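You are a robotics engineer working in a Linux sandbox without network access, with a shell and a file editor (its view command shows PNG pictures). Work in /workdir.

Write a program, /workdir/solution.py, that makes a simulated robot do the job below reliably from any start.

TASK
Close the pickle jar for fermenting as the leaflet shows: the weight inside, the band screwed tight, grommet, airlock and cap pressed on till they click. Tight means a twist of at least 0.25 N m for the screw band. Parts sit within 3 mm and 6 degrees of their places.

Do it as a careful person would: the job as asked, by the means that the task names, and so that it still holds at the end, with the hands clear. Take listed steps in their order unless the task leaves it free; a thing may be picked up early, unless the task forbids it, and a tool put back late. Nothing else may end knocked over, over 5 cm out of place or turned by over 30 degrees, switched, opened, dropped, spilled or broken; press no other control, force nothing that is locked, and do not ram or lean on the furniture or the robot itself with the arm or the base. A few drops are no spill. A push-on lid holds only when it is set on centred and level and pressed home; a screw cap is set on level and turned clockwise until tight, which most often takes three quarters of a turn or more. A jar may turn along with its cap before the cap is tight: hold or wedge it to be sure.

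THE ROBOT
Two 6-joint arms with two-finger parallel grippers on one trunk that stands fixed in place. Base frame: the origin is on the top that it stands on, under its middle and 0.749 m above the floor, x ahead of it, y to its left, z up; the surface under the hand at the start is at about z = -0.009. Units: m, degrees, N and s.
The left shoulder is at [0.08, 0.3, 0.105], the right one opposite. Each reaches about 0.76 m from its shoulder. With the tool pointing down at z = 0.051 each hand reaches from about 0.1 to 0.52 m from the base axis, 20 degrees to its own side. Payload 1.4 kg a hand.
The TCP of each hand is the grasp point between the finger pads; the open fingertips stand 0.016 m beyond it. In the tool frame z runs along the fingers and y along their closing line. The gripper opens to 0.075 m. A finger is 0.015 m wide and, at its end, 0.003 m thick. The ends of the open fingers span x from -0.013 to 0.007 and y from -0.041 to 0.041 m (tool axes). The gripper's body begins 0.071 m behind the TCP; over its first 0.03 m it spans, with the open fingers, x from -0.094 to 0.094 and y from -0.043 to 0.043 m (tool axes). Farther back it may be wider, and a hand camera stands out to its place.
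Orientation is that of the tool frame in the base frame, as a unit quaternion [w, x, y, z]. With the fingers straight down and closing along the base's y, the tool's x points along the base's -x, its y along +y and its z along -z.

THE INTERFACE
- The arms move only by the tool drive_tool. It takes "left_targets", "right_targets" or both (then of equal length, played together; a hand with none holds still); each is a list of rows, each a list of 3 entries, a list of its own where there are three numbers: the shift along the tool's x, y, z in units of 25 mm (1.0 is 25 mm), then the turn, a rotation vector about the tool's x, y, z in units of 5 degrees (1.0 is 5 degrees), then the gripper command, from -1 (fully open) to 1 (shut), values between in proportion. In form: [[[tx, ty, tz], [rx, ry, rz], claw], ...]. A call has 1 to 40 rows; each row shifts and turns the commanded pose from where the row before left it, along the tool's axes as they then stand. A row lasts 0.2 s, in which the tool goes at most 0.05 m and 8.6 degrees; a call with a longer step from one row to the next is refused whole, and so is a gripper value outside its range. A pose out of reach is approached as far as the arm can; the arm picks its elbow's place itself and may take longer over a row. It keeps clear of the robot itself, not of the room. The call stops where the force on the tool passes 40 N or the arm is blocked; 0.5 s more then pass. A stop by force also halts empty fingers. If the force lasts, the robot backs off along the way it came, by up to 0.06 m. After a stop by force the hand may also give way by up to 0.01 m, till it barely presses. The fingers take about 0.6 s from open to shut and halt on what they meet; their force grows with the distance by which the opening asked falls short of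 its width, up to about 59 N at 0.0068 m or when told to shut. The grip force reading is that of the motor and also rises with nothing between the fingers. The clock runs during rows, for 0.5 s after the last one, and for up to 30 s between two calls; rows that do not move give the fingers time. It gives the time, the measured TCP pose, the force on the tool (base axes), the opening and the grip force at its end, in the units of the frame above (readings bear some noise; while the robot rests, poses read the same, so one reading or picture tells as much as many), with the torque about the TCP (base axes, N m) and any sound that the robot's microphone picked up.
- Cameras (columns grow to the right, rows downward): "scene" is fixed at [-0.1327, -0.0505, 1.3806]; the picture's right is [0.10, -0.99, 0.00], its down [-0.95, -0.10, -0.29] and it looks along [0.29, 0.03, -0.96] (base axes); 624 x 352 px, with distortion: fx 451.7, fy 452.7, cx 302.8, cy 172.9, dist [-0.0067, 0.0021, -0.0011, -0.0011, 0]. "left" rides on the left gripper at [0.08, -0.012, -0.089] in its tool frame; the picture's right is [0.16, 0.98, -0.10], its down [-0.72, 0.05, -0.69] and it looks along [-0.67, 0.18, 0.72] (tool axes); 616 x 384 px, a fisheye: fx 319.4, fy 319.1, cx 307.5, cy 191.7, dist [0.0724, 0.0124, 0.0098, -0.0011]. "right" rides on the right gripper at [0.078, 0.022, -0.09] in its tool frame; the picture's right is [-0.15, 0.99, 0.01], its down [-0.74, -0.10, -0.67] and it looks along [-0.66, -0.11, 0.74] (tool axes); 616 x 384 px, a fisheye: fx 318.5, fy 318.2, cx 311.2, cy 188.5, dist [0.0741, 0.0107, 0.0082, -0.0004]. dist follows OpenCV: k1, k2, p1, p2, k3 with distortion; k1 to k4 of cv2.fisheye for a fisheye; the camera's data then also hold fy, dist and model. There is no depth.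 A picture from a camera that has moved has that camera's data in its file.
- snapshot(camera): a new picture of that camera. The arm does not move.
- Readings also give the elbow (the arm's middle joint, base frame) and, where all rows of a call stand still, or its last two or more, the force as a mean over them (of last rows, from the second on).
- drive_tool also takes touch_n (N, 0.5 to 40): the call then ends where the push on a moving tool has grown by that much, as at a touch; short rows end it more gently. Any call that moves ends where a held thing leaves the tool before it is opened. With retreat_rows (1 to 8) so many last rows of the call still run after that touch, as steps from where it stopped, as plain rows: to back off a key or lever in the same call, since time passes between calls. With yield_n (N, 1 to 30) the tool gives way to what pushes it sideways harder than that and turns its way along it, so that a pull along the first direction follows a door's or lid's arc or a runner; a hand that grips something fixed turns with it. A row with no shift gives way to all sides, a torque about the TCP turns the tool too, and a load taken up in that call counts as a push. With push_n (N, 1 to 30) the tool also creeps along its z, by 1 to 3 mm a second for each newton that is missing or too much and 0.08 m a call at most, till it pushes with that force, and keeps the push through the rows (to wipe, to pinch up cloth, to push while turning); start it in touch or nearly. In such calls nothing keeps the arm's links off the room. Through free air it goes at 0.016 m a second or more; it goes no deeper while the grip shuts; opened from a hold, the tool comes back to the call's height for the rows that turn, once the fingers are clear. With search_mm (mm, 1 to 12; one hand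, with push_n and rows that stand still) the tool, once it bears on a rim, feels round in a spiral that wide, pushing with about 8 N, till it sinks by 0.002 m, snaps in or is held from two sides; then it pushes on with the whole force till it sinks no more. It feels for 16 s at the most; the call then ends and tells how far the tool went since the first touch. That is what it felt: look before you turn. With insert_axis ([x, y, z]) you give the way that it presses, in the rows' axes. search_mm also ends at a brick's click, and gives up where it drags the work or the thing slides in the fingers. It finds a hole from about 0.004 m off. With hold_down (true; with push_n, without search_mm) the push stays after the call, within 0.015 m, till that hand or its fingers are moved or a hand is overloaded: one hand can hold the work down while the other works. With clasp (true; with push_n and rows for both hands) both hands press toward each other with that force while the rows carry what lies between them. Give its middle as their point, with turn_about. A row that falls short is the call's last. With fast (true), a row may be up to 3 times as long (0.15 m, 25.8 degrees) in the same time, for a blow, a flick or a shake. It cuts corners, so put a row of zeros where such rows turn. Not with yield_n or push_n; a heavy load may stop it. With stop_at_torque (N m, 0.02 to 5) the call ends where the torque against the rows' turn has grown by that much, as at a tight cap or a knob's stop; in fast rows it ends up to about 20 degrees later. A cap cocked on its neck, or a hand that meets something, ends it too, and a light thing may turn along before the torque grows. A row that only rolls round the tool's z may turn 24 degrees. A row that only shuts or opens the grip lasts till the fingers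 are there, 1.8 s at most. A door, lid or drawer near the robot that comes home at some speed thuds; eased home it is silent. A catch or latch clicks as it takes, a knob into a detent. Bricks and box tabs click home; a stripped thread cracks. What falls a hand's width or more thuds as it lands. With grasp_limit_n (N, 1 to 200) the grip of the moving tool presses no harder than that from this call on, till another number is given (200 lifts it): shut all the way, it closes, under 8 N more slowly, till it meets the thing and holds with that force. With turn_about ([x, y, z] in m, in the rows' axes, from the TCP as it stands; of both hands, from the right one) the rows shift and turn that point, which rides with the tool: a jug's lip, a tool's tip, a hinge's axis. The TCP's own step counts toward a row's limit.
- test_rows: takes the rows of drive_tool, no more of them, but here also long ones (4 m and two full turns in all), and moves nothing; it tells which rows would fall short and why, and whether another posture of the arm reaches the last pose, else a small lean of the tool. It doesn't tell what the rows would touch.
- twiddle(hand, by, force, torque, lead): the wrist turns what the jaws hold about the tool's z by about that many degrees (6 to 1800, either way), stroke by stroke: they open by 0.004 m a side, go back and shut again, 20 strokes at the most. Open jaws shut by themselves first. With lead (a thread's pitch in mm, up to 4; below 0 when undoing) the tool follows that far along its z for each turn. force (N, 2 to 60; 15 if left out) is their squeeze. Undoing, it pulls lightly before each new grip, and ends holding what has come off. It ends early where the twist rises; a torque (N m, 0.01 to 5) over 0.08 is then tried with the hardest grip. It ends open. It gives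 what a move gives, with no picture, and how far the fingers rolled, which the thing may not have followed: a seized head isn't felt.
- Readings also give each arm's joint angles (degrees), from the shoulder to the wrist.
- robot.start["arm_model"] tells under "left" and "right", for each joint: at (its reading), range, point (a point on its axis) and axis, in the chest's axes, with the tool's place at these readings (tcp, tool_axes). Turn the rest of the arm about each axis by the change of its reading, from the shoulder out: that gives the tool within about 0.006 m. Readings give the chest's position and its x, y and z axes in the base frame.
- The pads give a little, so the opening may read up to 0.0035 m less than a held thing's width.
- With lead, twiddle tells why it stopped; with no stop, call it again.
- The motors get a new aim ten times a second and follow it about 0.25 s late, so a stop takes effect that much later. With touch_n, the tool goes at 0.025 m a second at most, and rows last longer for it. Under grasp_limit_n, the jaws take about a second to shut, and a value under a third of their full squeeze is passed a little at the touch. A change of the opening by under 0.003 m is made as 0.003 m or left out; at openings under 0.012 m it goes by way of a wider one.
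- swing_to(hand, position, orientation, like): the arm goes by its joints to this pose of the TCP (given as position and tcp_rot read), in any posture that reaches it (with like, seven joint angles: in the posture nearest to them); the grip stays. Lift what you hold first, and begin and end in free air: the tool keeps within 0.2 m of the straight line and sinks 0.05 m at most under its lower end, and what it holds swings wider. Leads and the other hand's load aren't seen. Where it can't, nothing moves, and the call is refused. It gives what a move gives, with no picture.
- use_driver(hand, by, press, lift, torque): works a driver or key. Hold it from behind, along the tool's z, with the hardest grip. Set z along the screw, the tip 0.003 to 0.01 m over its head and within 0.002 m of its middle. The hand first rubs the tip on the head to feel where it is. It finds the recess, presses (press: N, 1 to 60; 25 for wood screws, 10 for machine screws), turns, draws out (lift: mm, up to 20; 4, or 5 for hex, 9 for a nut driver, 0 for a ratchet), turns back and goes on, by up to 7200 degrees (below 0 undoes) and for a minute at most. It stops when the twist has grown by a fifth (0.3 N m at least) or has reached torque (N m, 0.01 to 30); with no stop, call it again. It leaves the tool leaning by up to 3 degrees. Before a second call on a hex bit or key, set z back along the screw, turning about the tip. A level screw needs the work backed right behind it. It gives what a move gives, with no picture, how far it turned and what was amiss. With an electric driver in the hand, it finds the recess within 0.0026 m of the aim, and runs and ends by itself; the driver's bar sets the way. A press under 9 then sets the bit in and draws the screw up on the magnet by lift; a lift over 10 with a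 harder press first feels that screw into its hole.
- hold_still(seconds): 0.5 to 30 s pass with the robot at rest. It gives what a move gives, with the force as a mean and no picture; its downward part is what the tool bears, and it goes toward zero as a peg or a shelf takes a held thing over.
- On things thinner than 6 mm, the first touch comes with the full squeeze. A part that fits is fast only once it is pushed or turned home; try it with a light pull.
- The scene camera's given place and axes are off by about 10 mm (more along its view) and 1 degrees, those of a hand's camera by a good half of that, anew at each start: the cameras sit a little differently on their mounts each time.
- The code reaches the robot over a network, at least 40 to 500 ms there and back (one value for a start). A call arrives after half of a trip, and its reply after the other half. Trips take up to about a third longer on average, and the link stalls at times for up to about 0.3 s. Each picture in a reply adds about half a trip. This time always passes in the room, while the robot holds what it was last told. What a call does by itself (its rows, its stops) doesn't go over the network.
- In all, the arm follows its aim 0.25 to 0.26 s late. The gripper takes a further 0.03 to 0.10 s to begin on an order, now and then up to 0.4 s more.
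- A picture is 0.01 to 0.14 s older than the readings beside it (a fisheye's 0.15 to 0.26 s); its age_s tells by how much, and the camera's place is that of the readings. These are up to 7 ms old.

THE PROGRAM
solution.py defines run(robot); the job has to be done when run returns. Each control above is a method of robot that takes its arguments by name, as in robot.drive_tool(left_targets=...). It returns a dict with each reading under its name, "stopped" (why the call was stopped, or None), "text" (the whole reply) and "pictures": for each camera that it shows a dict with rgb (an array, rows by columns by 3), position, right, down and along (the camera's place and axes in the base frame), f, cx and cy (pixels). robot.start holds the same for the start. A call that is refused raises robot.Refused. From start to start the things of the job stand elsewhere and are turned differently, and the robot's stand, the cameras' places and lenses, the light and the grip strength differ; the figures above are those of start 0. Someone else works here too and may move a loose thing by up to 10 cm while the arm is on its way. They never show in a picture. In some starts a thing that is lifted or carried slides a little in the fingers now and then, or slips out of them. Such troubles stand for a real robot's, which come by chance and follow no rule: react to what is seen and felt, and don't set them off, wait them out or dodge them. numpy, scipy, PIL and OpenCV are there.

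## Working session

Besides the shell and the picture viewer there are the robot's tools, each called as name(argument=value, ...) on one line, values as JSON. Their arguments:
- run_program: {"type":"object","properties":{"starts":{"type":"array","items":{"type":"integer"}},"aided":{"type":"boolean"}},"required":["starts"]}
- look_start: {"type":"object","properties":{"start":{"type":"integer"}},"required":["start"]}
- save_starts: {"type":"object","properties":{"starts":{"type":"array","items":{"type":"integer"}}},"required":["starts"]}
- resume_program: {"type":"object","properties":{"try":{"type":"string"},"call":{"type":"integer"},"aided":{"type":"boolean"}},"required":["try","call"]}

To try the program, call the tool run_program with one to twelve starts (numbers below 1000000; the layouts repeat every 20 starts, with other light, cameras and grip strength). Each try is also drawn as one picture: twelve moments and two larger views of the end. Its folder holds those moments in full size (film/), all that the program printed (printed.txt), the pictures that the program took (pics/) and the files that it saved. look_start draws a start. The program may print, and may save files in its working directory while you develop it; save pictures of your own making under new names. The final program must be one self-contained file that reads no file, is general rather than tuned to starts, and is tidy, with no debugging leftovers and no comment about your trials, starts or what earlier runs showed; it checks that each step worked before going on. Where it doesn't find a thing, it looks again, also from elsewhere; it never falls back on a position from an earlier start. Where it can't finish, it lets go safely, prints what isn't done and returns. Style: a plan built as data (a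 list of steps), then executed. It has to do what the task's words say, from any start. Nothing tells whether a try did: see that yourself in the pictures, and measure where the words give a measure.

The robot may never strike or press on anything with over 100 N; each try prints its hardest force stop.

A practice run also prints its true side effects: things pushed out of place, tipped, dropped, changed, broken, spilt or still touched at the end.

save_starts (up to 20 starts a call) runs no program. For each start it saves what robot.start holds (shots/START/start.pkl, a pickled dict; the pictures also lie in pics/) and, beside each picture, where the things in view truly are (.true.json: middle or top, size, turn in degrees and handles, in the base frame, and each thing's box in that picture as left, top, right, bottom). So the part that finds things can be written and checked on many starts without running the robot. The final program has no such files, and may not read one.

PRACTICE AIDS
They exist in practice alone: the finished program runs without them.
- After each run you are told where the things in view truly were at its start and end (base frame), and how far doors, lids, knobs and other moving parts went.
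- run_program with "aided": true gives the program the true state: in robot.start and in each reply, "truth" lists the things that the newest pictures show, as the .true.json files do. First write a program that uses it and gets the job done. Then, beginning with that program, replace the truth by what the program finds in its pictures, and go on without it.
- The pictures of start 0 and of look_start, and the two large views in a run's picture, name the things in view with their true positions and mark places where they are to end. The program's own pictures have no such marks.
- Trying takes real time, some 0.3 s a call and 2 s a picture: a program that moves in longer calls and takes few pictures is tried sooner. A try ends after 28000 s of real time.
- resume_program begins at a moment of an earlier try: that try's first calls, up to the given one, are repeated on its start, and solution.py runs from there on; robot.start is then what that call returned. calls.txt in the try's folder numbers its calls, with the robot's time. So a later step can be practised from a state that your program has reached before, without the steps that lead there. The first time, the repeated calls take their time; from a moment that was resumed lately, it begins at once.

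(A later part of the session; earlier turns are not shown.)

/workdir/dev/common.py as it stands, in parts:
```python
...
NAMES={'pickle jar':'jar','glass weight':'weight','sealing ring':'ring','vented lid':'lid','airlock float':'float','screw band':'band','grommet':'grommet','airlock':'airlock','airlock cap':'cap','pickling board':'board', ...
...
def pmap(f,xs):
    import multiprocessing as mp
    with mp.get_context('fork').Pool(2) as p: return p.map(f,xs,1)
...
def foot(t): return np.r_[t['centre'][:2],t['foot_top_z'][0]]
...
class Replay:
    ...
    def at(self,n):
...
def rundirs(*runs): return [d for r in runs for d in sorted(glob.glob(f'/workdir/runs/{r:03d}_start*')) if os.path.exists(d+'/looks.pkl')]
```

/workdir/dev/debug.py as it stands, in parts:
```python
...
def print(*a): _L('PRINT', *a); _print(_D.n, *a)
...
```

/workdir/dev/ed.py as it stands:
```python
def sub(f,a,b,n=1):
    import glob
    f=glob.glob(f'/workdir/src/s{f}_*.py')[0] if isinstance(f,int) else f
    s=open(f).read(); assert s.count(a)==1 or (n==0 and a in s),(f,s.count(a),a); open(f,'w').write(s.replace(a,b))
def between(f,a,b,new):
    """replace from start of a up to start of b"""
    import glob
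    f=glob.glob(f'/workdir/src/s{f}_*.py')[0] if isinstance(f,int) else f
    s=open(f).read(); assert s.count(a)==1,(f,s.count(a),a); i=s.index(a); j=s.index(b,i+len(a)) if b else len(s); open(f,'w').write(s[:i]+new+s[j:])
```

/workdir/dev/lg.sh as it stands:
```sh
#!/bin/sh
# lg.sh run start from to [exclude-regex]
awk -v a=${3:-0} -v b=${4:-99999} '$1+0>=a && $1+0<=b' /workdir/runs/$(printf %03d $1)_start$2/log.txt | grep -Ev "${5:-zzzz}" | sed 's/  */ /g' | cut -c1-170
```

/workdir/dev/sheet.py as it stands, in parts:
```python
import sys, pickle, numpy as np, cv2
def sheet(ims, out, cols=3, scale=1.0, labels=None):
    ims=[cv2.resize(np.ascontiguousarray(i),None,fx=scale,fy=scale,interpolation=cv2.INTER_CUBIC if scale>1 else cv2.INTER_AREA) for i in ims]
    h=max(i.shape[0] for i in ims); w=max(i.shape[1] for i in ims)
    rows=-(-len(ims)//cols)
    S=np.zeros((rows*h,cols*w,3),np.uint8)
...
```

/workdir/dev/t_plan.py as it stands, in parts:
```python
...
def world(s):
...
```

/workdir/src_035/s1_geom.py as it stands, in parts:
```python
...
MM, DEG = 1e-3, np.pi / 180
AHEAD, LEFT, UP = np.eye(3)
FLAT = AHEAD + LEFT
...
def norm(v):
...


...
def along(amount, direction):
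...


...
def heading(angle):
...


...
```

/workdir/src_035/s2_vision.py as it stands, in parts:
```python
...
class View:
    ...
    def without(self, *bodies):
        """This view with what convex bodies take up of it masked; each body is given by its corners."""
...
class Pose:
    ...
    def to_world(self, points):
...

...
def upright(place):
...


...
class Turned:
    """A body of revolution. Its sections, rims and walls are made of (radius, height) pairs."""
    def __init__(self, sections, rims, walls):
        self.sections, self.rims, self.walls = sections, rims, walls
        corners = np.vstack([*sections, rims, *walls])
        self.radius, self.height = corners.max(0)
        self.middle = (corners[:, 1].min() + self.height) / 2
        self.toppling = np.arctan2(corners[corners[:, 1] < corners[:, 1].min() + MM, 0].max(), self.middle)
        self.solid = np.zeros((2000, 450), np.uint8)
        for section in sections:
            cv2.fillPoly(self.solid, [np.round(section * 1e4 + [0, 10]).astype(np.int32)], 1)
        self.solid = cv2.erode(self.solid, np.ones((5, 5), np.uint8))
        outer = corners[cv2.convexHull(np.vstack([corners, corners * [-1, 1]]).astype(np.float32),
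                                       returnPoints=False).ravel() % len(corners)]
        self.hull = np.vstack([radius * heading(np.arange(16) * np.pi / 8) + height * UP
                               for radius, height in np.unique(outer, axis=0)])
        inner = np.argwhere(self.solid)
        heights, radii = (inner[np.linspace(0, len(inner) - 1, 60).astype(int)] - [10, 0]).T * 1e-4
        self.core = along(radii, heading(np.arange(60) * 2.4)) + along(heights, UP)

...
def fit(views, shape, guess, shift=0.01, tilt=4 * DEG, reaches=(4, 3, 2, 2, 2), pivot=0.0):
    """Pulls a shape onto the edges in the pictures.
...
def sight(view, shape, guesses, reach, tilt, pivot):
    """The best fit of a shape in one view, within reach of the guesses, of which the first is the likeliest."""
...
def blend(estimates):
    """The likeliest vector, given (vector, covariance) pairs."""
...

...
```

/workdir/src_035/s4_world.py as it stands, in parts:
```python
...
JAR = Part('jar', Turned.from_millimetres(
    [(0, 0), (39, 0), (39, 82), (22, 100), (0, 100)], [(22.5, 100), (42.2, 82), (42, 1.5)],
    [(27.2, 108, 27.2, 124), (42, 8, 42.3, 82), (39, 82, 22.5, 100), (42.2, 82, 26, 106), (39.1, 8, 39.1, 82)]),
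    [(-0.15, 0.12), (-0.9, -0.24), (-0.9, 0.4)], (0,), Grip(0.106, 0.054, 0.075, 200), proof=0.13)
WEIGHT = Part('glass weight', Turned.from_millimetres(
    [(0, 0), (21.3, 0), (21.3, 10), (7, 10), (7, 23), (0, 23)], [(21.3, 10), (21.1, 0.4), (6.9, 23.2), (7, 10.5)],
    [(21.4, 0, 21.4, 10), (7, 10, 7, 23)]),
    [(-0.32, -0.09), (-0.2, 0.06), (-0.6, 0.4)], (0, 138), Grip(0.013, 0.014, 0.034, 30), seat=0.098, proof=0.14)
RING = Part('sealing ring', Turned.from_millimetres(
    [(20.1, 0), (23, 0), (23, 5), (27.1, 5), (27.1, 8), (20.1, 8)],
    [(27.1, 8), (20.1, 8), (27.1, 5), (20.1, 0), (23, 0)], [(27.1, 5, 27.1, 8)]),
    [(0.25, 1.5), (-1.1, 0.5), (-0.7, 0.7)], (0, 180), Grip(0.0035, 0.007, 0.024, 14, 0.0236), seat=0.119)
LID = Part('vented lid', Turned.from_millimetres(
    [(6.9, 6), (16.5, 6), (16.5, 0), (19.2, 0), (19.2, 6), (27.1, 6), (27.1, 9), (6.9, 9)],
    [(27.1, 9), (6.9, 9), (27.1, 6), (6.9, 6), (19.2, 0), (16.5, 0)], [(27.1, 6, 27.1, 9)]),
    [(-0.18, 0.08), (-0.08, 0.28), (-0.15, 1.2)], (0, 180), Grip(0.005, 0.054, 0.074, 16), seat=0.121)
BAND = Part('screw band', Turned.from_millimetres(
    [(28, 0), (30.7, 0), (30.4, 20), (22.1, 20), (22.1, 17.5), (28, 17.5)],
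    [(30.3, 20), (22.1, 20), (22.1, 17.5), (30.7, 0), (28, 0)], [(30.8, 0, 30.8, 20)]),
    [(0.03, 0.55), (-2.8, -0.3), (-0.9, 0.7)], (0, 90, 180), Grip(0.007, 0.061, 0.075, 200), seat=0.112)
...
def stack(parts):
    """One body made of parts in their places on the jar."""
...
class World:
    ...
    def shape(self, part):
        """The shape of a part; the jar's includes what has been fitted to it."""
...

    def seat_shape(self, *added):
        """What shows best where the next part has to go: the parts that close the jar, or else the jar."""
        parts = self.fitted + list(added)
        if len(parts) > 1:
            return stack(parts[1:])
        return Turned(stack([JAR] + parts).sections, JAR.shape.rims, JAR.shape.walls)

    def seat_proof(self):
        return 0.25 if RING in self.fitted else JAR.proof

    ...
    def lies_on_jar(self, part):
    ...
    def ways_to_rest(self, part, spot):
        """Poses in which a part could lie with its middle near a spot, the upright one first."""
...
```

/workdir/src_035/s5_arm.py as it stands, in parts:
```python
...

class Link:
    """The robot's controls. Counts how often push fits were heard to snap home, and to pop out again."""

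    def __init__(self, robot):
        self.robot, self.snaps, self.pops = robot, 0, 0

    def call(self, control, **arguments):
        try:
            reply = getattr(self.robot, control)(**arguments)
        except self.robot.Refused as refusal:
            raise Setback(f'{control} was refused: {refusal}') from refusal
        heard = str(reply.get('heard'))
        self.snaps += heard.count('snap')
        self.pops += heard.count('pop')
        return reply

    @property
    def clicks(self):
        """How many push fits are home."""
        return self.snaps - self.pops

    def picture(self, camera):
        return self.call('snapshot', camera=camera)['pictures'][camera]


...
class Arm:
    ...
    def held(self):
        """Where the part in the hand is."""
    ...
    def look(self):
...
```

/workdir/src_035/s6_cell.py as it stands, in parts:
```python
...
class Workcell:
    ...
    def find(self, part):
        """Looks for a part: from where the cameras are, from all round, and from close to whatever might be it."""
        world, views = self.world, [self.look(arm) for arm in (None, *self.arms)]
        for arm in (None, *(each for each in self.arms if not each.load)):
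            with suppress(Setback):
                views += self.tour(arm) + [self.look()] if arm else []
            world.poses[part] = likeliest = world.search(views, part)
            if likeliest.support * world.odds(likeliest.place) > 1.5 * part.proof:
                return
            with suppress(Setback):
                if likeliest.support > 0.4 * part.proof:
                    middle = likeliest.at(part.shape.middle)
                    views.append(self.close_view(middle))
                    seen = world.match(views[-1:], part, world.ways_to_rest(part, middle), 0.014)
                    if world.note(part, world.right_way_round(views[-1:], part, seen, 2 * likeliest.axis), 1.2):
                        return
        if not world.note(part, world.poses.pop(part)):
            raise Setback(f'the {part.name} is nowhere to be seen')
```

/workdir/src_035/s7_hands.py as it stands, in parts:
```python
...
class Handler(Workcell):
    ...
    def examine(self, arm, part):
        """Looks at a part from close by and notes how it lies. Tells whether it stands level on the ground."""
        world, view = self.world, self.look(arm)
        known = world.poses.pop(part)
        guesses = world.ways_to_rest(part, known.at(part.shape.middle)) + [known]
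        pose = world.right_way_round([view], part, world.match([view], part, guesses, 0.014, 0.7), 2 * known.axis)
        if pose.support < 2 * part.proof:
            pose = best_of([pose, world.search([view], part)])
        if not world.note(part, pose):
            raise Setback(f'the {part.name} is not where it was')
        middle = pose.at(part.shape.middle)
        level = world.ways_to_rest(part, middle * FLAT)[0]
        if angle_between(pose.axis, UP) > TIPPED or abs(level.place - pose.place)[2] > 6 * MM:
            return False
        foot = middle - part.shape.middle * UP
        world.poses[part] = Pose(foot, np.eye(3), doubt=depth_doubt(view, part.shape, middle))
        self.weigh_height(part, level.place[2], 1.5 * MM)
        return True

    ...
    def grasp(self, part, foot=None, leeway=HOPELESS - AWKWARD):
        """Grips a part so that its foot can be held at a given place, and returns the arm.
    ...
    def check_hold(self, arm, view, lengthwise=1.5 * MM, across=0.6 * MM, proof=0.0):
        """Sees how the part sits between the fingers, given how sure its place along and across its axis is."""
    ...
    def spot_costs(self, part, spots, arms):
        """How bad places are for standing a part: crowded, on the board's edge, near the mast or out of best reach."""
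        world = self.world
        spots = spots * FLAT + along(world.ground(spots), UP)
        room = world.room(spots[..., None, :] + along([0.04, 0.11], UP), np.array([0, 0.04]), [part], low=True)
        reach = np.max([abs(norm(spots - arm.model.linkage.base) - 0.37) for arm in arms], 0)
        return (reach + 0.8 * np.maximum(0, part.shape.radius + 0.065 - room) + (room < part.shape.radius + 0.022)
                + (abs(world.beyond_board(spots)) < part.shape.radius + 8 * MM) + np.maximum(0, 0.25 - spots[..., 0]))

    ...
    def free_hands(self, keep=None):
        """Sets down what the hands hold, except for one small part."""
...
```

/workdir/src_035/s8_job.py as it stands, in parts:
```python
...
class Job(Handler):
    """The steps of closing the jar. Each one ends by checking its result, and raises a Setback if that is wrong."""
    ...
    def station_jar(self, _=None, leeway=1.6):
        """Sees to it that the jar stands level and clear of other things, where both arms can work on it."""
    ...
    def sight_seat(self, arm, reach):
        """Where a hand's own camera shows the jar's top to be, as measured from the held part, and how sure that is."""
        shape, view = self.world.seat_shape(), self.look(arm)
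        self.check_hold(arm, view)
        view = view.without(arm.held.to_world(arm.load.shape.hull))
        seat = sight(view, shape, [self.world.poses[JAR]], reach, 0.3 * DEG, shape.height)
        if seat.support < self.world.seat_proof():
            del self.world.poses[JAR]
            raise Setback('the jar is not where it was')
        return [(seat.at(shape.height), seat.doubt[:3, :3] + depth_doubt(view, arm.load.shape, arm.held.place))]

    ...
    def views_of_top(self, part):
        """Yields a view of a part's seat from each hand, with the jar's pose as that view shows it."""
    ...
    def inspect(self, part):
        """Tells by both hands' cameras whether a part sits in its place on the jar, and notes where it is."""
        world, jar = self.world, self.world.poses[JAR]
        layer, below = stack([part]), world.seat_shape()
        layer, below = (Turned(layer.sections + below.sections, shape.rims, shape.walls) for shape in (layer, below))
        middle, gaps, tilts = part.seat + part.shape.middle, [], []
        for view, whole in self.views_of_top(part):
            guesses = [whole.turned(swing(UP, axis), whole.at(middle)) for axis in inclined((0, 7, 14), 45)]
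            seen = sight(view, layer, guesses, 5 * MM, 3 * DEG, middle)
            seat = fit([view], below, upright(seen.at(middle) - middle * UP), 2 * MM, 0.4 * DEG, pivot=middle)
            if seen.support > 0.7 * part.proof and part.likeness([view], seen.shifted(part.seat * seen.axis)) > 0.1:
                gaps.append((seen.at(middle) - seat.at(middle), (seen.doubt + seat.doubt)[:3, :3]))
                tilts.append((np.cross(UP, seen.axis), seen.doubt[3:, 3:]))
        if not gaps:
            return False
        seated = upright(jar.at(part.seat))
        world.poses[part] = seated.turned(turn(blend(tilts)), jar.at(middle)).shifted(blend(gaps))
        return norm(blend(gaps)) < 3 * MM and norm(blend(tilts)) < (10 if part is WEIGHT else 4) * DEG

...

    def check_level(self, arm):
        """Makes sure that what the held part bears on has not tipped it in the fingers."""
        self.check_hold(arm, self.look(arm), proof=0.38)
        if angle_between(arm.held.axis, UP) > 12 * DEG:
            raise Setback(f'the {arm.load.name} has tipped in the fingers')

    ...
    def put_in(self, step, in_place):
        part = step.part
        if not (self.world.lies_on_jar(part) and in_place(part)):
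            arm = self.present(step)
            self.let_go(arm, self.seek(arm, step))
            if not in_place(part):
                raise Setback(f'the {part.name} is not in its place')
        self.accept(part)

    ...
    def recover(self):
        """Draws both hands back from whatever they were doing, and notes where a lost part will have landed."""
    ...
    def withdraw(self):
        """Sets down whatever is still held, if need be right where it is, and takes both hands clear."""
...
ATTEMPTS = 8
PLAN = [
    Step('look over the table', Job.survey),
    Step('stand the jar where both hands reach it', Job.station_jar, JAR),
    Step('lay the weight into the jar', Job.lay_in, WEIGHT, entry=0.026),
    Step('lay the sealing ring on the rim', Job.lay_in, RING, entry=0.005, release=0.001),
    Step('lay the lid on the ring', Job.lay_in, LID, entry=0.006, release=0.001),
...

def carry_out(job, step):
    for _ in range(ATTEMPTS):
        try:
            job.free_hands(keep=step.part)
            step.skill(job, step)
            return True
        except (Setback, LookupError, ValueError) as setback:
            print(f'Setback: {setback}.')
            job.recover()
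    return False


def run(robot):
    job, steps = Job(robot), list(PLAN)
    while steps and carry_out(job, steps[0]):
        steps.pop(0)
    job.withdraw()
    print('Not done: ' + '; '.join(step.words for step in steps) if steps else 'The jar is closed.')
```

```bash
cd /workdir/dev; cat ed.py; ls *.py | tr '\n' ' '; cd ..; grep -l "^ *2[5-9] *note.*False" runs/02[2-8]*/log.txt runs/03*/log.txt; python - <<'E'
import pickle,numpy as np
O=pickle.load(open('/tmp/window.pkl','rb'))
for o in O:
    if o[1]=='screw band' and not o[2] and max(np.linalg.norm(o[3][k][1][:2]) for k in('win','hull'))>.003: print(o[0],*[f"{k} {o[3][k][0]:.2f} {(o[3][k][1]*1e3).round(1)}" for k in('hull','win')])
for p in('vented lid','screw band'):
  print(p,sorted((round(o[3]['body'][2],2),o[0]) for o in O if o[1]==p)[:14])
E
```

```text
def sub(f,a,b,n=1):
    import glob
    f=glob.glob(f'/workdir/src/s{f}_*.py')[0] if isinstance(f,int) else f
    s=open(f).read(); assert s.count(a)==1 or (n==0 and a in s),(f,s.count(a),a); open(f,'w').write(s.replace(a,b))
def between(f,a,b,new):
    """replace from start of a up to start of b"""
    import glob
    f=glob.glob(f'/workdir/src/s{f}_*.py')[0] if isinstance(f,int) else f
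    s=open(f).read(); assert s.count(a)==1,(f,s.count(a),a); i=s.index(a); j=s.index(b,i+len(a)) if b else len(s); open(f,'w').write(s[:i]+new+s[j:])
base0.py cal.py cam.py common.py cr.py crops.py debug.py e.py e1.py e2.py e3.py e4.py e5.py e6.py e7.py e8.py e9.py ed.py fit0.py inj2.py inj3.py inj4.py inject.py kin.py lg.py mkres.py mv.py pic.py q.py sheet.py shp.py solution_022.py st_col.py st_mover.py st_seat.py t10.py t11.py t12.py t13.py t14.py t15.py t16.py t17.py t18.py t19.py t20.py t21.py t22.py t23.py t24.py t25.py t26.py t27.py t30.py t31.py t32.py t33.py t34.py t35.py t36.py t37.py t38.py t4.py t5.py t6.py t7.py t8.py t9.py t_aa.py t_aa2.py t_body.py t_c2.py t_cal.py t_cal2.py t_cam.py t_col.py t_det.py t_err.py t_err2.py t_find.py t_fing.py t_fing2.py t_fing3.py t_fit.py t_flip.py t_g.py t_ins.py t_ins0.py t_leaf.py t_lim.py t_link.py t_low.py t_meet.py t_mount.py t_off.py t_plan.py t_pose.py t_pres.py t_r284.py t_r285.py t_reach.py t_rz.py t_s.py t_s344.py t_shape.py t_slip.py t_srv.py t_stiff.py t_tone.py t_tw2.py t_twin.py t_watch.py t_window.py t_window2.py t_x.py t_zoom.py tarm.py tr.py runs/022_start68/log.txt
runs/022_start74/log.txt
runs/024_start91/log.txt
runs/036_start324/log.txt
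027:81:269 hull 0.41 [ 0.8 -0.3  2. ] win 0.53 [ 4.2 -2.9 -4.1]
027:83:224 hull 0.59 [ 0.6  1.6 -3.6] win 0.62 [-2.1  3.6  2.5]
028:120:183 hull 0.50 [-3.   1.1  8.6] win 0.53 [ 0.2  0.2 -0.6]
028:138:314 hull 0.49 [-1.7  3.   7.6] win 0.71 [ 0.2 -0.6 -0.5]
030:209:209 hull 0.45 [-2.3 -0.9  3.1] win 0.53 [ 2.3 -2.8 -2. ]
031:201:230 hull 0.57 [ 2.8 -1.2 -2.3] win 0.59 [ 3.6 -1.9 -4. ]
031:215:228 hull 0.63 [ 0.9 -1.9  0.4] win 0.64 [ 2.6 -4.  -3.9]
031:216:279 hull 0.33 [ 2.9  1.5 14.9] win 0.29 [ 1.9  0.5 16.9]
031:217:201 hull 0.49 [ 2.1 -1.3  0.4] win 0.50 [ 3.5 -2.7 -2.8]
031:217:204 hull 0.51 [-0.6 -0.1  4.8] win 0.53 [ 2.7 -3.1 -2.4]
031:218:218 hull 0.50 [ 2.1 -3.7 -4.4] win 0.71 [ 0.7 -0.8 -0.7]
031:218:221 hull 0.44 [0.1 0.1 2.6] win 0.54 [ 3.4 -3.9 -3.7]
031:244:210 hull 0.36 [ 2.5 -4.  -5.4] win 0.43 [ 1.3 -2.4 -2. ]
032:216:217 hull 0.52 [ 3.1 -2.4 -1.2] win 0.54 [ 4.1 -3.7 -3.8]
032:218:229 hull 0.57 [ 1.3 -0.6  0.2] win 0.53 [ 3.1 -3.8 -4.3]
032:218:264 hull 0.47 [ 3.   3.2 -4.2] win 0.55 [ 2.7  3.  -3.6]
034:273:357 hull 0.50 [-1.4 -0.9  5.4] win 0.55 [ 2.8  1.5 -3. ]
034:273:373 hull 0.53 [-2.8 -1.8 12.4] win 0.54 [ 4.   1.9 -4. ]
034:278:222 hull 0.46 [ 2.7 -3.4 -7.1] win 0.73 [ 1.4  0.2 -0.2]
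034:278:225 hull 0.43 [-0.1  1.3  3.6] win 0.55 [ 3.4 -2.8 -2.8]
034:292:269 hull 0.48 [-2.9  1.4  2.5] win 0.65 [-0.4 -0.5 -1.3]
034:295:237 hull 0.71 [ 2.3 -1.9 -2.9] win 0.68 [ 1.5 -1.2 -1.1]
036:324:401 hull 0.52 [ 1.5 -2.8 -1.8] win 0.41 [ 2.1 -3.5 -3.2]
036:344:227 hull 0.27 [ 20.1 -27.6  -4.5] win 0.20 [ 20.1 -27.6  -4.3]
036:344:230 hull 0.30 [ 20.1 -27.9  -4.9] win 0.25 [ 21.8 -26.4  -0.9]
vented lid [(np.float64(0.12), '036:404:186'), (np.float64(0.13), '036:404:181'), (np.float64(0.23), '028:123:383'), (np.float64(0.24), '027:117:302'), (np.float64(0.24), '028:123:376'), (np.float64(0.25), '027:117:297'), (np.float64(0.26), '027:89:168'), (np.float64(0.26), '030:209:156'), (np.float64(0.26), '031:214:176'), (np.float64(0.26), '031:214:179'), (np.float64(0.26), '032:261:164'), (np.float64(0.26), '034:292:183'), (np.float64(0.26), '034:292:190'), (np.float64(0.27), '027:88:262')]
screw band [(np.float64(0.03), '036:344:230'), (np.float64(0.05), '031:218:254'), (np.float64(0.08), '036:344:227'), (np.float64(0.11), '031:216:279'), (np.float64(0.13), '031:216:273'), (np.float64(0.18), '031:218:221'), (np.float64(0.18), '034:285:274'), (np.float64(0.21), '033:273:391'), (np.float64(0.22), '027:102:207'), (np.float64(0.22), '028:120:179'), (np.float64(0.22), '030:209:199'), (np.float64(0.23), '032:218:229'), (np.float64(0.24), '033:213:273'), (np.float64(0.25), '027:102:212')]
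```

```bash
cd /workdir/dev; cat > t_ins2.py <<'E'
from common import *
ORDER=[WEIGHT,RING,LID,BAND]
def one(d):
    R=Replay(d); J=R.job; out=[]
    for L in R.looks:
        if L['caller']!='views_of_top' or not 0<len(L['world']['fitted'])<3: continue
        v=R.at(L); W=J.world; part=ORDER[len(W.fitted)]; jar=W.poses[JAR]
        t,j=v.T[NAMES[part.name]],v.T['jar']
        T=np.array(t['centre'])-foot(j)-(part.seat+part.shape.middle)*UP
        height=part.seat+part.shape.height
        whole=sight(v,W.seat_shape(part),[jar],.014,.3*DEG,height)
        body=Turned(stack([JAR]+W.fitted+[part]).sections,JAR.shape.rims,JAR.shape.walls)
        b0=fit([v],body,whole,2*MM,.3*DEG,pivot=JAR.shape.height)
        out.append((f"{R.name}:{L['n']}",part.name,round(b0.support,2),round(whole.support,2),round(norm(v.eye-jar.at(height)),2),(T*1e3).round(),t['tilt']))
    return out
O=sum(pmap(one,rundirs(27,28,30,31,32,33,34,36)),[])
for p in ORDER[1:3]:
    X=sorted((o for o in O if o[1]==p.name),key=lambda o:o[2]); print(p.name,len(X),np.percentile([o[2] for o in X],[5,25,50]))
    for o in X[:14]: print('  ',*o)
    print('  off:',[(o[0],o[2],int(norm(o[5][:2]))) for o in X if norm(o[5][:2])>4])
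E
time python t_ins2.py
```

```text
sealing ring 146 [0.15 0.24 0.29]
   033:273:221 sealing ring 0.1 0.44 0.33 [ 3. -3.  3.] 10
   031:213:231 sealing ring 0.12 0.37 0.19 [ 4. -2.  3.] 10
   031:213:233 sealing ring 0.12 0.37 0.19 [ 4. -2.  3.] 10
   033:273:202 sealing ring 0.12 0.42 0.19 [ 4. -2.  3.] 11
   033:273:204 sealing ring 0.12 0.41 0.19 [ 4. -2.  3.] 11
   033:273:235 sealing ring 0.14 0.46 0.19 [ 3. -3.  3.] 9
   033:273:237 sealing ring 0.15 0.44 0.33 [ 3. -3.  3.] 9
   034:291:164 sealing ring 0.15 0.59 0.33 [0. 0. 0.] 0
   036:324:330 sealing ring 0.16 0.58 0.31 [0. 0. 0.] 0
   033:273:219 sealing ring 0.17 0.45 0.19 [ 3. -3.  3.] 10
   027:115:221 sealing ring 0.19 0.62 0.33 [-1. -1.  0.] 0
   028:120:111 sealing ring 0.19 0.66 0.33 [ 0. -1.  0.] 0
   027:89:146 sealing ring 0.2 0.55 0.33 [0. 0. 0.] 0
   031:216:157 sealing ring 0.21 0.68 0.31 [ 0. -1.  0.] 0
  off: [('033:273:221', np.float64(0.1), 4), ('031:213:231', np.float64(0.12), 4), ('031:213:233', np.float64(0.12), 4), ('033:273:202', np.float64(0.12), 4), ('033:273:204', np.float64(0.12), 4), ('033:273:235', np.float64(0.14), 4), ('033:273:237', np.float64(0.15), 4), ('033:273:219', np.float64(0.17), 4)]
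vented lid 142 [0.2  0.24 0.29]
   036:404:208 vented lid 0.02 0.29 0.31 [-8. -5.  6.] 13
   036:404:225 vented lid 0.03 0.26 0.19 [-6. -7.  6.] 17
   036:404:204 vented lid 0.04 0.29 0.31 [-8. -5.  6.] 13
   036:404:202 vented lid 0.16 0.32 0.19 [-8. -5.  6.] 13
   036:404:206 vented lid 0.17 0.31 0.19 [-8. -5.  6.] 13
   034:291:212 vented lid 0.19 0.56 0.33 [-1.  0.  1.] 0
   036:304:200 vented lid 0.19 0.51 0.31 [ 0. -1.  1.] 0
   027:114:306 vented lid 0.2 0.6 0.31 [-1.  1.  1.] 0
   027:89:192 vented lid 0.2 0.63 0.31 [ 0.  0. -1.] 0
   034:280:193 vented lid 0.2 0.67 0.23 [1. 0. 1.] 0
   027:115:270 vented lid 0.21 0.63 0.31 [ 0.  0. -1.] 0
   027:117:324 vented lid 0.21 0.39 0.33 [0. 0. 6.] 180
   028:131:198 vented lid 0.21 0.58 0.33 [0. 0. 1.] 0
   032:216:197 vented lid 0.21 0.6 0.31 [-1.  0. -1.] 0
  off: [('036:404:208', np.float64(0.02), 9), ('036:404:225', np.float64(0.03), 9), ('036:404:204', np.float64(0.04), 9), ('036:404:202', np.float64(0.16), 9), ('036:404:206', np.float64(0.17), 9), ('036:404:243', np.float64(0.25), 5), ('036:404:241', np.float64(0.26), 5), ('036:404:227', np.float64(0.35), 9)]
real	0m35.670s
user	1m3.423s
sys	0m4.625s
```

```bash
cd /workdir/dev; cat > e.py <<'E'
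from ed import *
sub(2,"""        inner = np.argwhere(self.solid)
""","""        cuts = along(corners[:, 0], heading(np.arange(17)[:, None] * np.pi / 8)) + along(corners[:, 1], UP)
        self.wedges = np.concatenate([cuts[:-1], cuts[1:]], 1)
        inner = np.argwhere(self.solid)
""")
sub(4,"[(-0.32, -0.09), (-0.2, 0.06), (-0.6, 0.4)]","[(-0.32, -0.09), (-0.2, 0.15), (-0.7, 0.4)]")
sub(4,"(-0.08, 0.28), (-0.15, 1.2)]","(-0.08, 0.28), (-0.22, 1.2)]")
between(4,"    def seat_shape(self","    def seat_proof","""    def jar_body(self, *added):
        \"\"\"The jar's own edges, as far as the parts on it do not hide them.\"\"\"
        return Turned(stack([JAR, *self.fitted, *added]).sections, JAR.shape.rims, JAR.shape.walls)

    def seat_shape(self, *added):
        \"\"\"What shows best where the next part has to go: the parts that close the jar, or else the jar.\"\"\"
        closure = [*self.fitted, *added][1:]
        return stack(closure) if closure else self.jar_body(*added)

    def shows_jar(self, view, pose, *added):
        \"\"\"Tells whether a view shows the jar's body at a pose that was judged by the parts on it.\"\"\"
        seen = fit([view], self.jar_body(*added), pose, 2 * MM, 0.3 * DEG, pivot=JAR.shape.height)
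        return seen.support > 1.15 * JAR.proof

""")
sub(5,'''class Link:''','''class Undone(Setback):
    """What the step before had done may no longer hold."""


class Link:''')
sub(6,"world.ways_to_rest(part, middle), 0.014)","world.ways_to_rest(part, middle), 0.014, 0.3)")
between(8,"        shape, view = self.world.seat_shape(), self.look(arm)\n","        return [(seat.at(shape.height), seat.doubt[:3, :3] + depth","""        world, view = self.world, self.look(arm)
        shape, jar, loose = world.seat_shape(), world.poses[JAR], arm.load in (LID, BAND)
        self.check_hold(arm, view)
        view = view.without(*arm.held.to_world(arm.load.shape.wedges))
        seat = sight(view, shape, [jar], reach, 0.3 * DEG, shape.height)
        strayed = loose and norm((seat.place - jar.place) * FLAT) > 5 * MM and not world.shows_jar(view, seat)
        if strayed or seat.support < world.seat_proof():
            del world.poses[JAR]
            raise (Undone if loose else Setback)('the top of the jar is not where it was')
""")
sub(8,"""        middle, gaps, tilts = part.seat + part.shape.middle, [], []
        for view, whole in self.views_of_top(part):
""","""        middle, gaps, tilts, on_rim = part.seat + part.shape.middle, [], [], part not in (RING, LID)
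        for view, whole in self.views_of_top(part):
            on_rim = on_rim or world.shows_jar(view, whole, part)
""")
sub(8,"        return norm(blend(gaps)) < 3 * MM and","        return on_rim and norm(blend(gaps)) < 3 * MM and")
sub(8,"""    def check_level(self, arm):""","""    def reconsider(self, part):
        \"\"\"Takes a part that was accepted as merely lying on the jar.\"\"\"
        if JAR not in self.world.poses:
            self.station_jar(leeway=8)
        self.world.fitted.remove(part)
        self.world.poses[part] = upright(self.world.poses[JAR].at(part.seat))

    def check_level(self, arm):""")
sub(8,"""        part = step.part
        if not (self.world.lies_on_jar(part) and in_place(part)):
""","""        part = step.part
        if part in self.world.fitted:
            self.reconsider(part)
        if not (self.world.lies_on_jar(part) and in_place(part)):
""")
sub(8,"""        world = self.world
        world.fitted.remove(part)
        world.poses[part] = upright(world.poses[JAR].at(part.seat))
        try:
            arm = self.grasp(part, world.poses[part].place)
""","""        self.reconsider(part)
        try:
            arm = self.grasp(part, self.world.poses[part].place)
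""")
between(8,"def carry_out(job, step):",None,'''def carry_out(job, step):
    """Makes an attempt at a step. Returns how far that moves the plan on: by one step, not at all, or one step back."""
    try:
        job.free_hands(keep=step.part)
        step.skill(job, step)
        return 1
    except (Setback, LookupError, ValueError) as setback:
        print(f'Setback: {setback}.')
        job.recover()
        return -1 if isinstance(setback, Undone) else 0


def run(robot):
    job, done, setbacks = Job(robot), 0, [0] * len(PLAN)
    while done < len(PLAN) and setbacks[done] < ATTEMPTS:
        progress = carry_out(job, PLAN[done])
        setbacks[done] += progress < 1
        done += progress
    job.withdraw()
    left = [step.words for step in PLAN[done:]]
    print('Not done: ' + '; '.join(left) if left else 'The jar is closed.')
''')
E
python e.py; cd ..; awk 'length>120' src/*.py; cd dev;  for s in 404 304 324; do ./lg.sh 36 $s 400 700 '^ *[0-9]+ +[lr] n[0-9]|sight |blend|lower \(|twist|head pan|SEAT|like|watch' | sed -n '/put the float/,/press the cap/p' | cut -c1-130 | grep -v "weigh\|cost inf" | head -42; done
```

```text
 493 === put the float into the airlock t=964.9
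 493 present
 493 take
 493 rearrange
 493 take
 493 grip right cost 21.8 q(139 91 -122 36 -30 -8) pitch 90
 496 note airlock float True s0.46 (-20 -107 3) t88.8 T(-17 -112 4) t89
 496 grip right cost 21.0 q(136 80 -111 24 -25 -13) pitch 75
 506 hold airlock float (0.3 0.1 3.4) ax(-51.0 -0.2)
 506 set_down
 518 LOWERED 1.8 T(331 -105 26) t30
 518 let_go
 521 take
 521 grip left cost 4.8 q(-54 55 -62 31 3 -38) pitch 22
 521 grip right cost 3.7 q(38 79 -95 33 0 -11) pitch 24
 523 note airlock float True s0.65 (323 -108 19) t2.3 T(322 -114 23) t0
 523 grip right cost 5.3 q(36 90 -109 44 3 -11) pitch 24
 523 grip left cost 4.4 q(-59 51 -56 27 9 -32) pitch 22
 523 grip right cost 3.5 q(36 90 -109 45 -0 -4) pitch 24
 525 note airlock float True s0.64 (324 -109 21) t1.0 T(322 -114 23) t0
 525 grip right cost 4.2 q(36 90 -109 45 -0 -4) pitch 24
 539 LOWERED 0.0 
 547 hold airlock float (0.1 -0.1 -0.6) ax(-20.9 0.1)
 549 hold airlock float (0.0 -0.1 -0.6) ax(-21.4 0.1)
 556 hold airlock float (-0.1 0.1 -0.8) ax(-21.7 0.2)
 557 PRESENTED airlock float r p22 me(-0.1 0.7 42.6) T(0 2 43) t2
 563 LOWERED 9.4 T(1 2 33) t2
 575 LOWERED -2.1 T(0 0 21) t3
 576 hold airlock float (0.1 -0.1 -0.5) ax(-21.6 0.1)
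 576 let_go
 579 inspect
 583 INSPECT airlock float True me(-0.3 -1.5 20.4) t0.9 T(0 1 -0) t0
 583 === press the cap on the airlock t=1128.1
 424 === put the float into the airlock t=801.3
 424 present
 424 take
 424 rearrange
 424 take
 424 PRINT Setback: there is no way to grip the airlock float.
 424 recover
 424 present
 424 find
 429 note airlock float True s0.46 (-20 -107 1) t88.6 T(-17 -112 4) t89
 429 take
 429 rearrange
 429 take
 429 grip right cost 19.7 q(136 80 -111 24 -25 -12) pitch 75
 432 note airlock float True s0.52 (-19 -110 4) t88.8 T(-17 -112 4) t89
 432 grip right cost 20.5 q(136 75 -107 19 -25 -10) pitch 70
 443 hold airlock float (-1.7 -0.5 3.1) ax(-54.2 -0.8)
 443 set_down
 454 LOWERED -0.2 T(333 -101 26) t34
 454 let_go
 457 take
 457 grip left cost 5.1 q(-50 56 -66 34 -6 -45) pitch 22
 457 grip right cost 3.8 q(39 68 -81 20 -2 -10) pitch 24
 459 note airlock float True s0.59 (343 -86 14) t90.7 T(344 -91 18) t90
 459 rearrange
 459 take
 459 grip left cost 10.9 q(-42 47 -58 18 -42 89) pitch 50
 459 grip right cost 16.4 q(39 45 -53 -1 -1 -9) pitch 80
 462 note airlock float True s0.58 (337 -89 18) t90.7 T(344 -91 18) t90
 462 grip left cost 11.1 q(-43 40 -44 4 -42 88) pitch 50
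 478 hold airlock float (-0.9 0.2 -0.5) ax(43.2 -0.0)
 478 set_down
 484 LOWERED 1.2 T(438 294 10) t10
 484 let_go
 487 take
 487 grip left cost 4.0 q(-5 79 -101 49 7 1) pitch 22
 489 note airlock float True s0.75 (438 304 8) t1.7 T(440 298 8) t0
 489 grip left cost 4.8 q(0 75 -96 45 -1 -4) pitch 22
 501 LOWERED 2.3 
 511 hold airlock float (1.0 -0.5 0.1) ax(-22.4 -0.0)
 513 hold airlock float (1.0 -0.3 0.3) ax(-23.1 0.1)
 518 hold airlock float (0.9 -0.4 0.3) ax(-23.5 0.1)
 595 === put the float into the airlock t=1112.3
 595 present
 595 take
 595 rearrange
 595 take
 595 grip right cost 19.5 q(135 79 -110 23 -24 -11) pitch 75
 598 note airlock float True s0.48 (-23 -109 4) t89.5 T(-17 -112 4) t89
 598 grip right cost 19.5 q(137 80 -111 23 -25 -12) pitch 75
 609 hold airlock float (-1.5 0.5 7.1) ax(-55.4 -0.7)
 609 set_down
 617 LOWERED -0.4 T(334 -106 26) t28
 617 let_go
 620 take
 620 grip left cost 5.4 q(-48 55 -64 32 -9 -54) pitch 22
 620 grip right cost 3.8 q(38 62 -73 11 1 -19) pitch 24
 622 note airlock float True s0.72 (319 -111 22) t0.5 T(326 -114 23) t0
 622 grip right cost 7.9 q(34 89 -108 43 7 -19) pitch 24
 622 grip left cost 4.2 q(-59 52 -57 28 6 -25) pitch 22
 622 grip right cost 3.5 q(36 90 -109 45 -0 -4) pitch 24
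 624 note airlock float True s0.62 (324 -109 20) t0.9 T(326 -114 23) t0
 624 grip right cost 4.2 q(36 89 -108 45 0 -4) pitch 24
 637 LOWERED 0.5 
 644 hold airlock float (1.3 -0.2 -0.5) ax(-22.6 0.2)
 646 hold airlock float (0.7 0.0 -0.3) ax(-26.0 0.2)
 652 hold airlock float (0.6 0.1 -0.5) ax(-25.9 0.2)
 657 hold airlock float (0.6 -0.0 -0.6) ax(-25.8 0.1)
 658 PRESENTED airlock float r p27 me(-0.8 0.5 43.4) T(-1 0 43) t3
 670 LOWERED -1.0 T(0 1 22) t3
 671 hold airlock float (0.4 -0.2 -0.9) ax(-25.8 0.1)
 671 let_go
 674 inspect
 678 INSPECT airlock float True me(0.2 0.6 22.3) t0.2 T(-1 0 -0) t0
 678 === press the cap on the airlock t=1244.7
```

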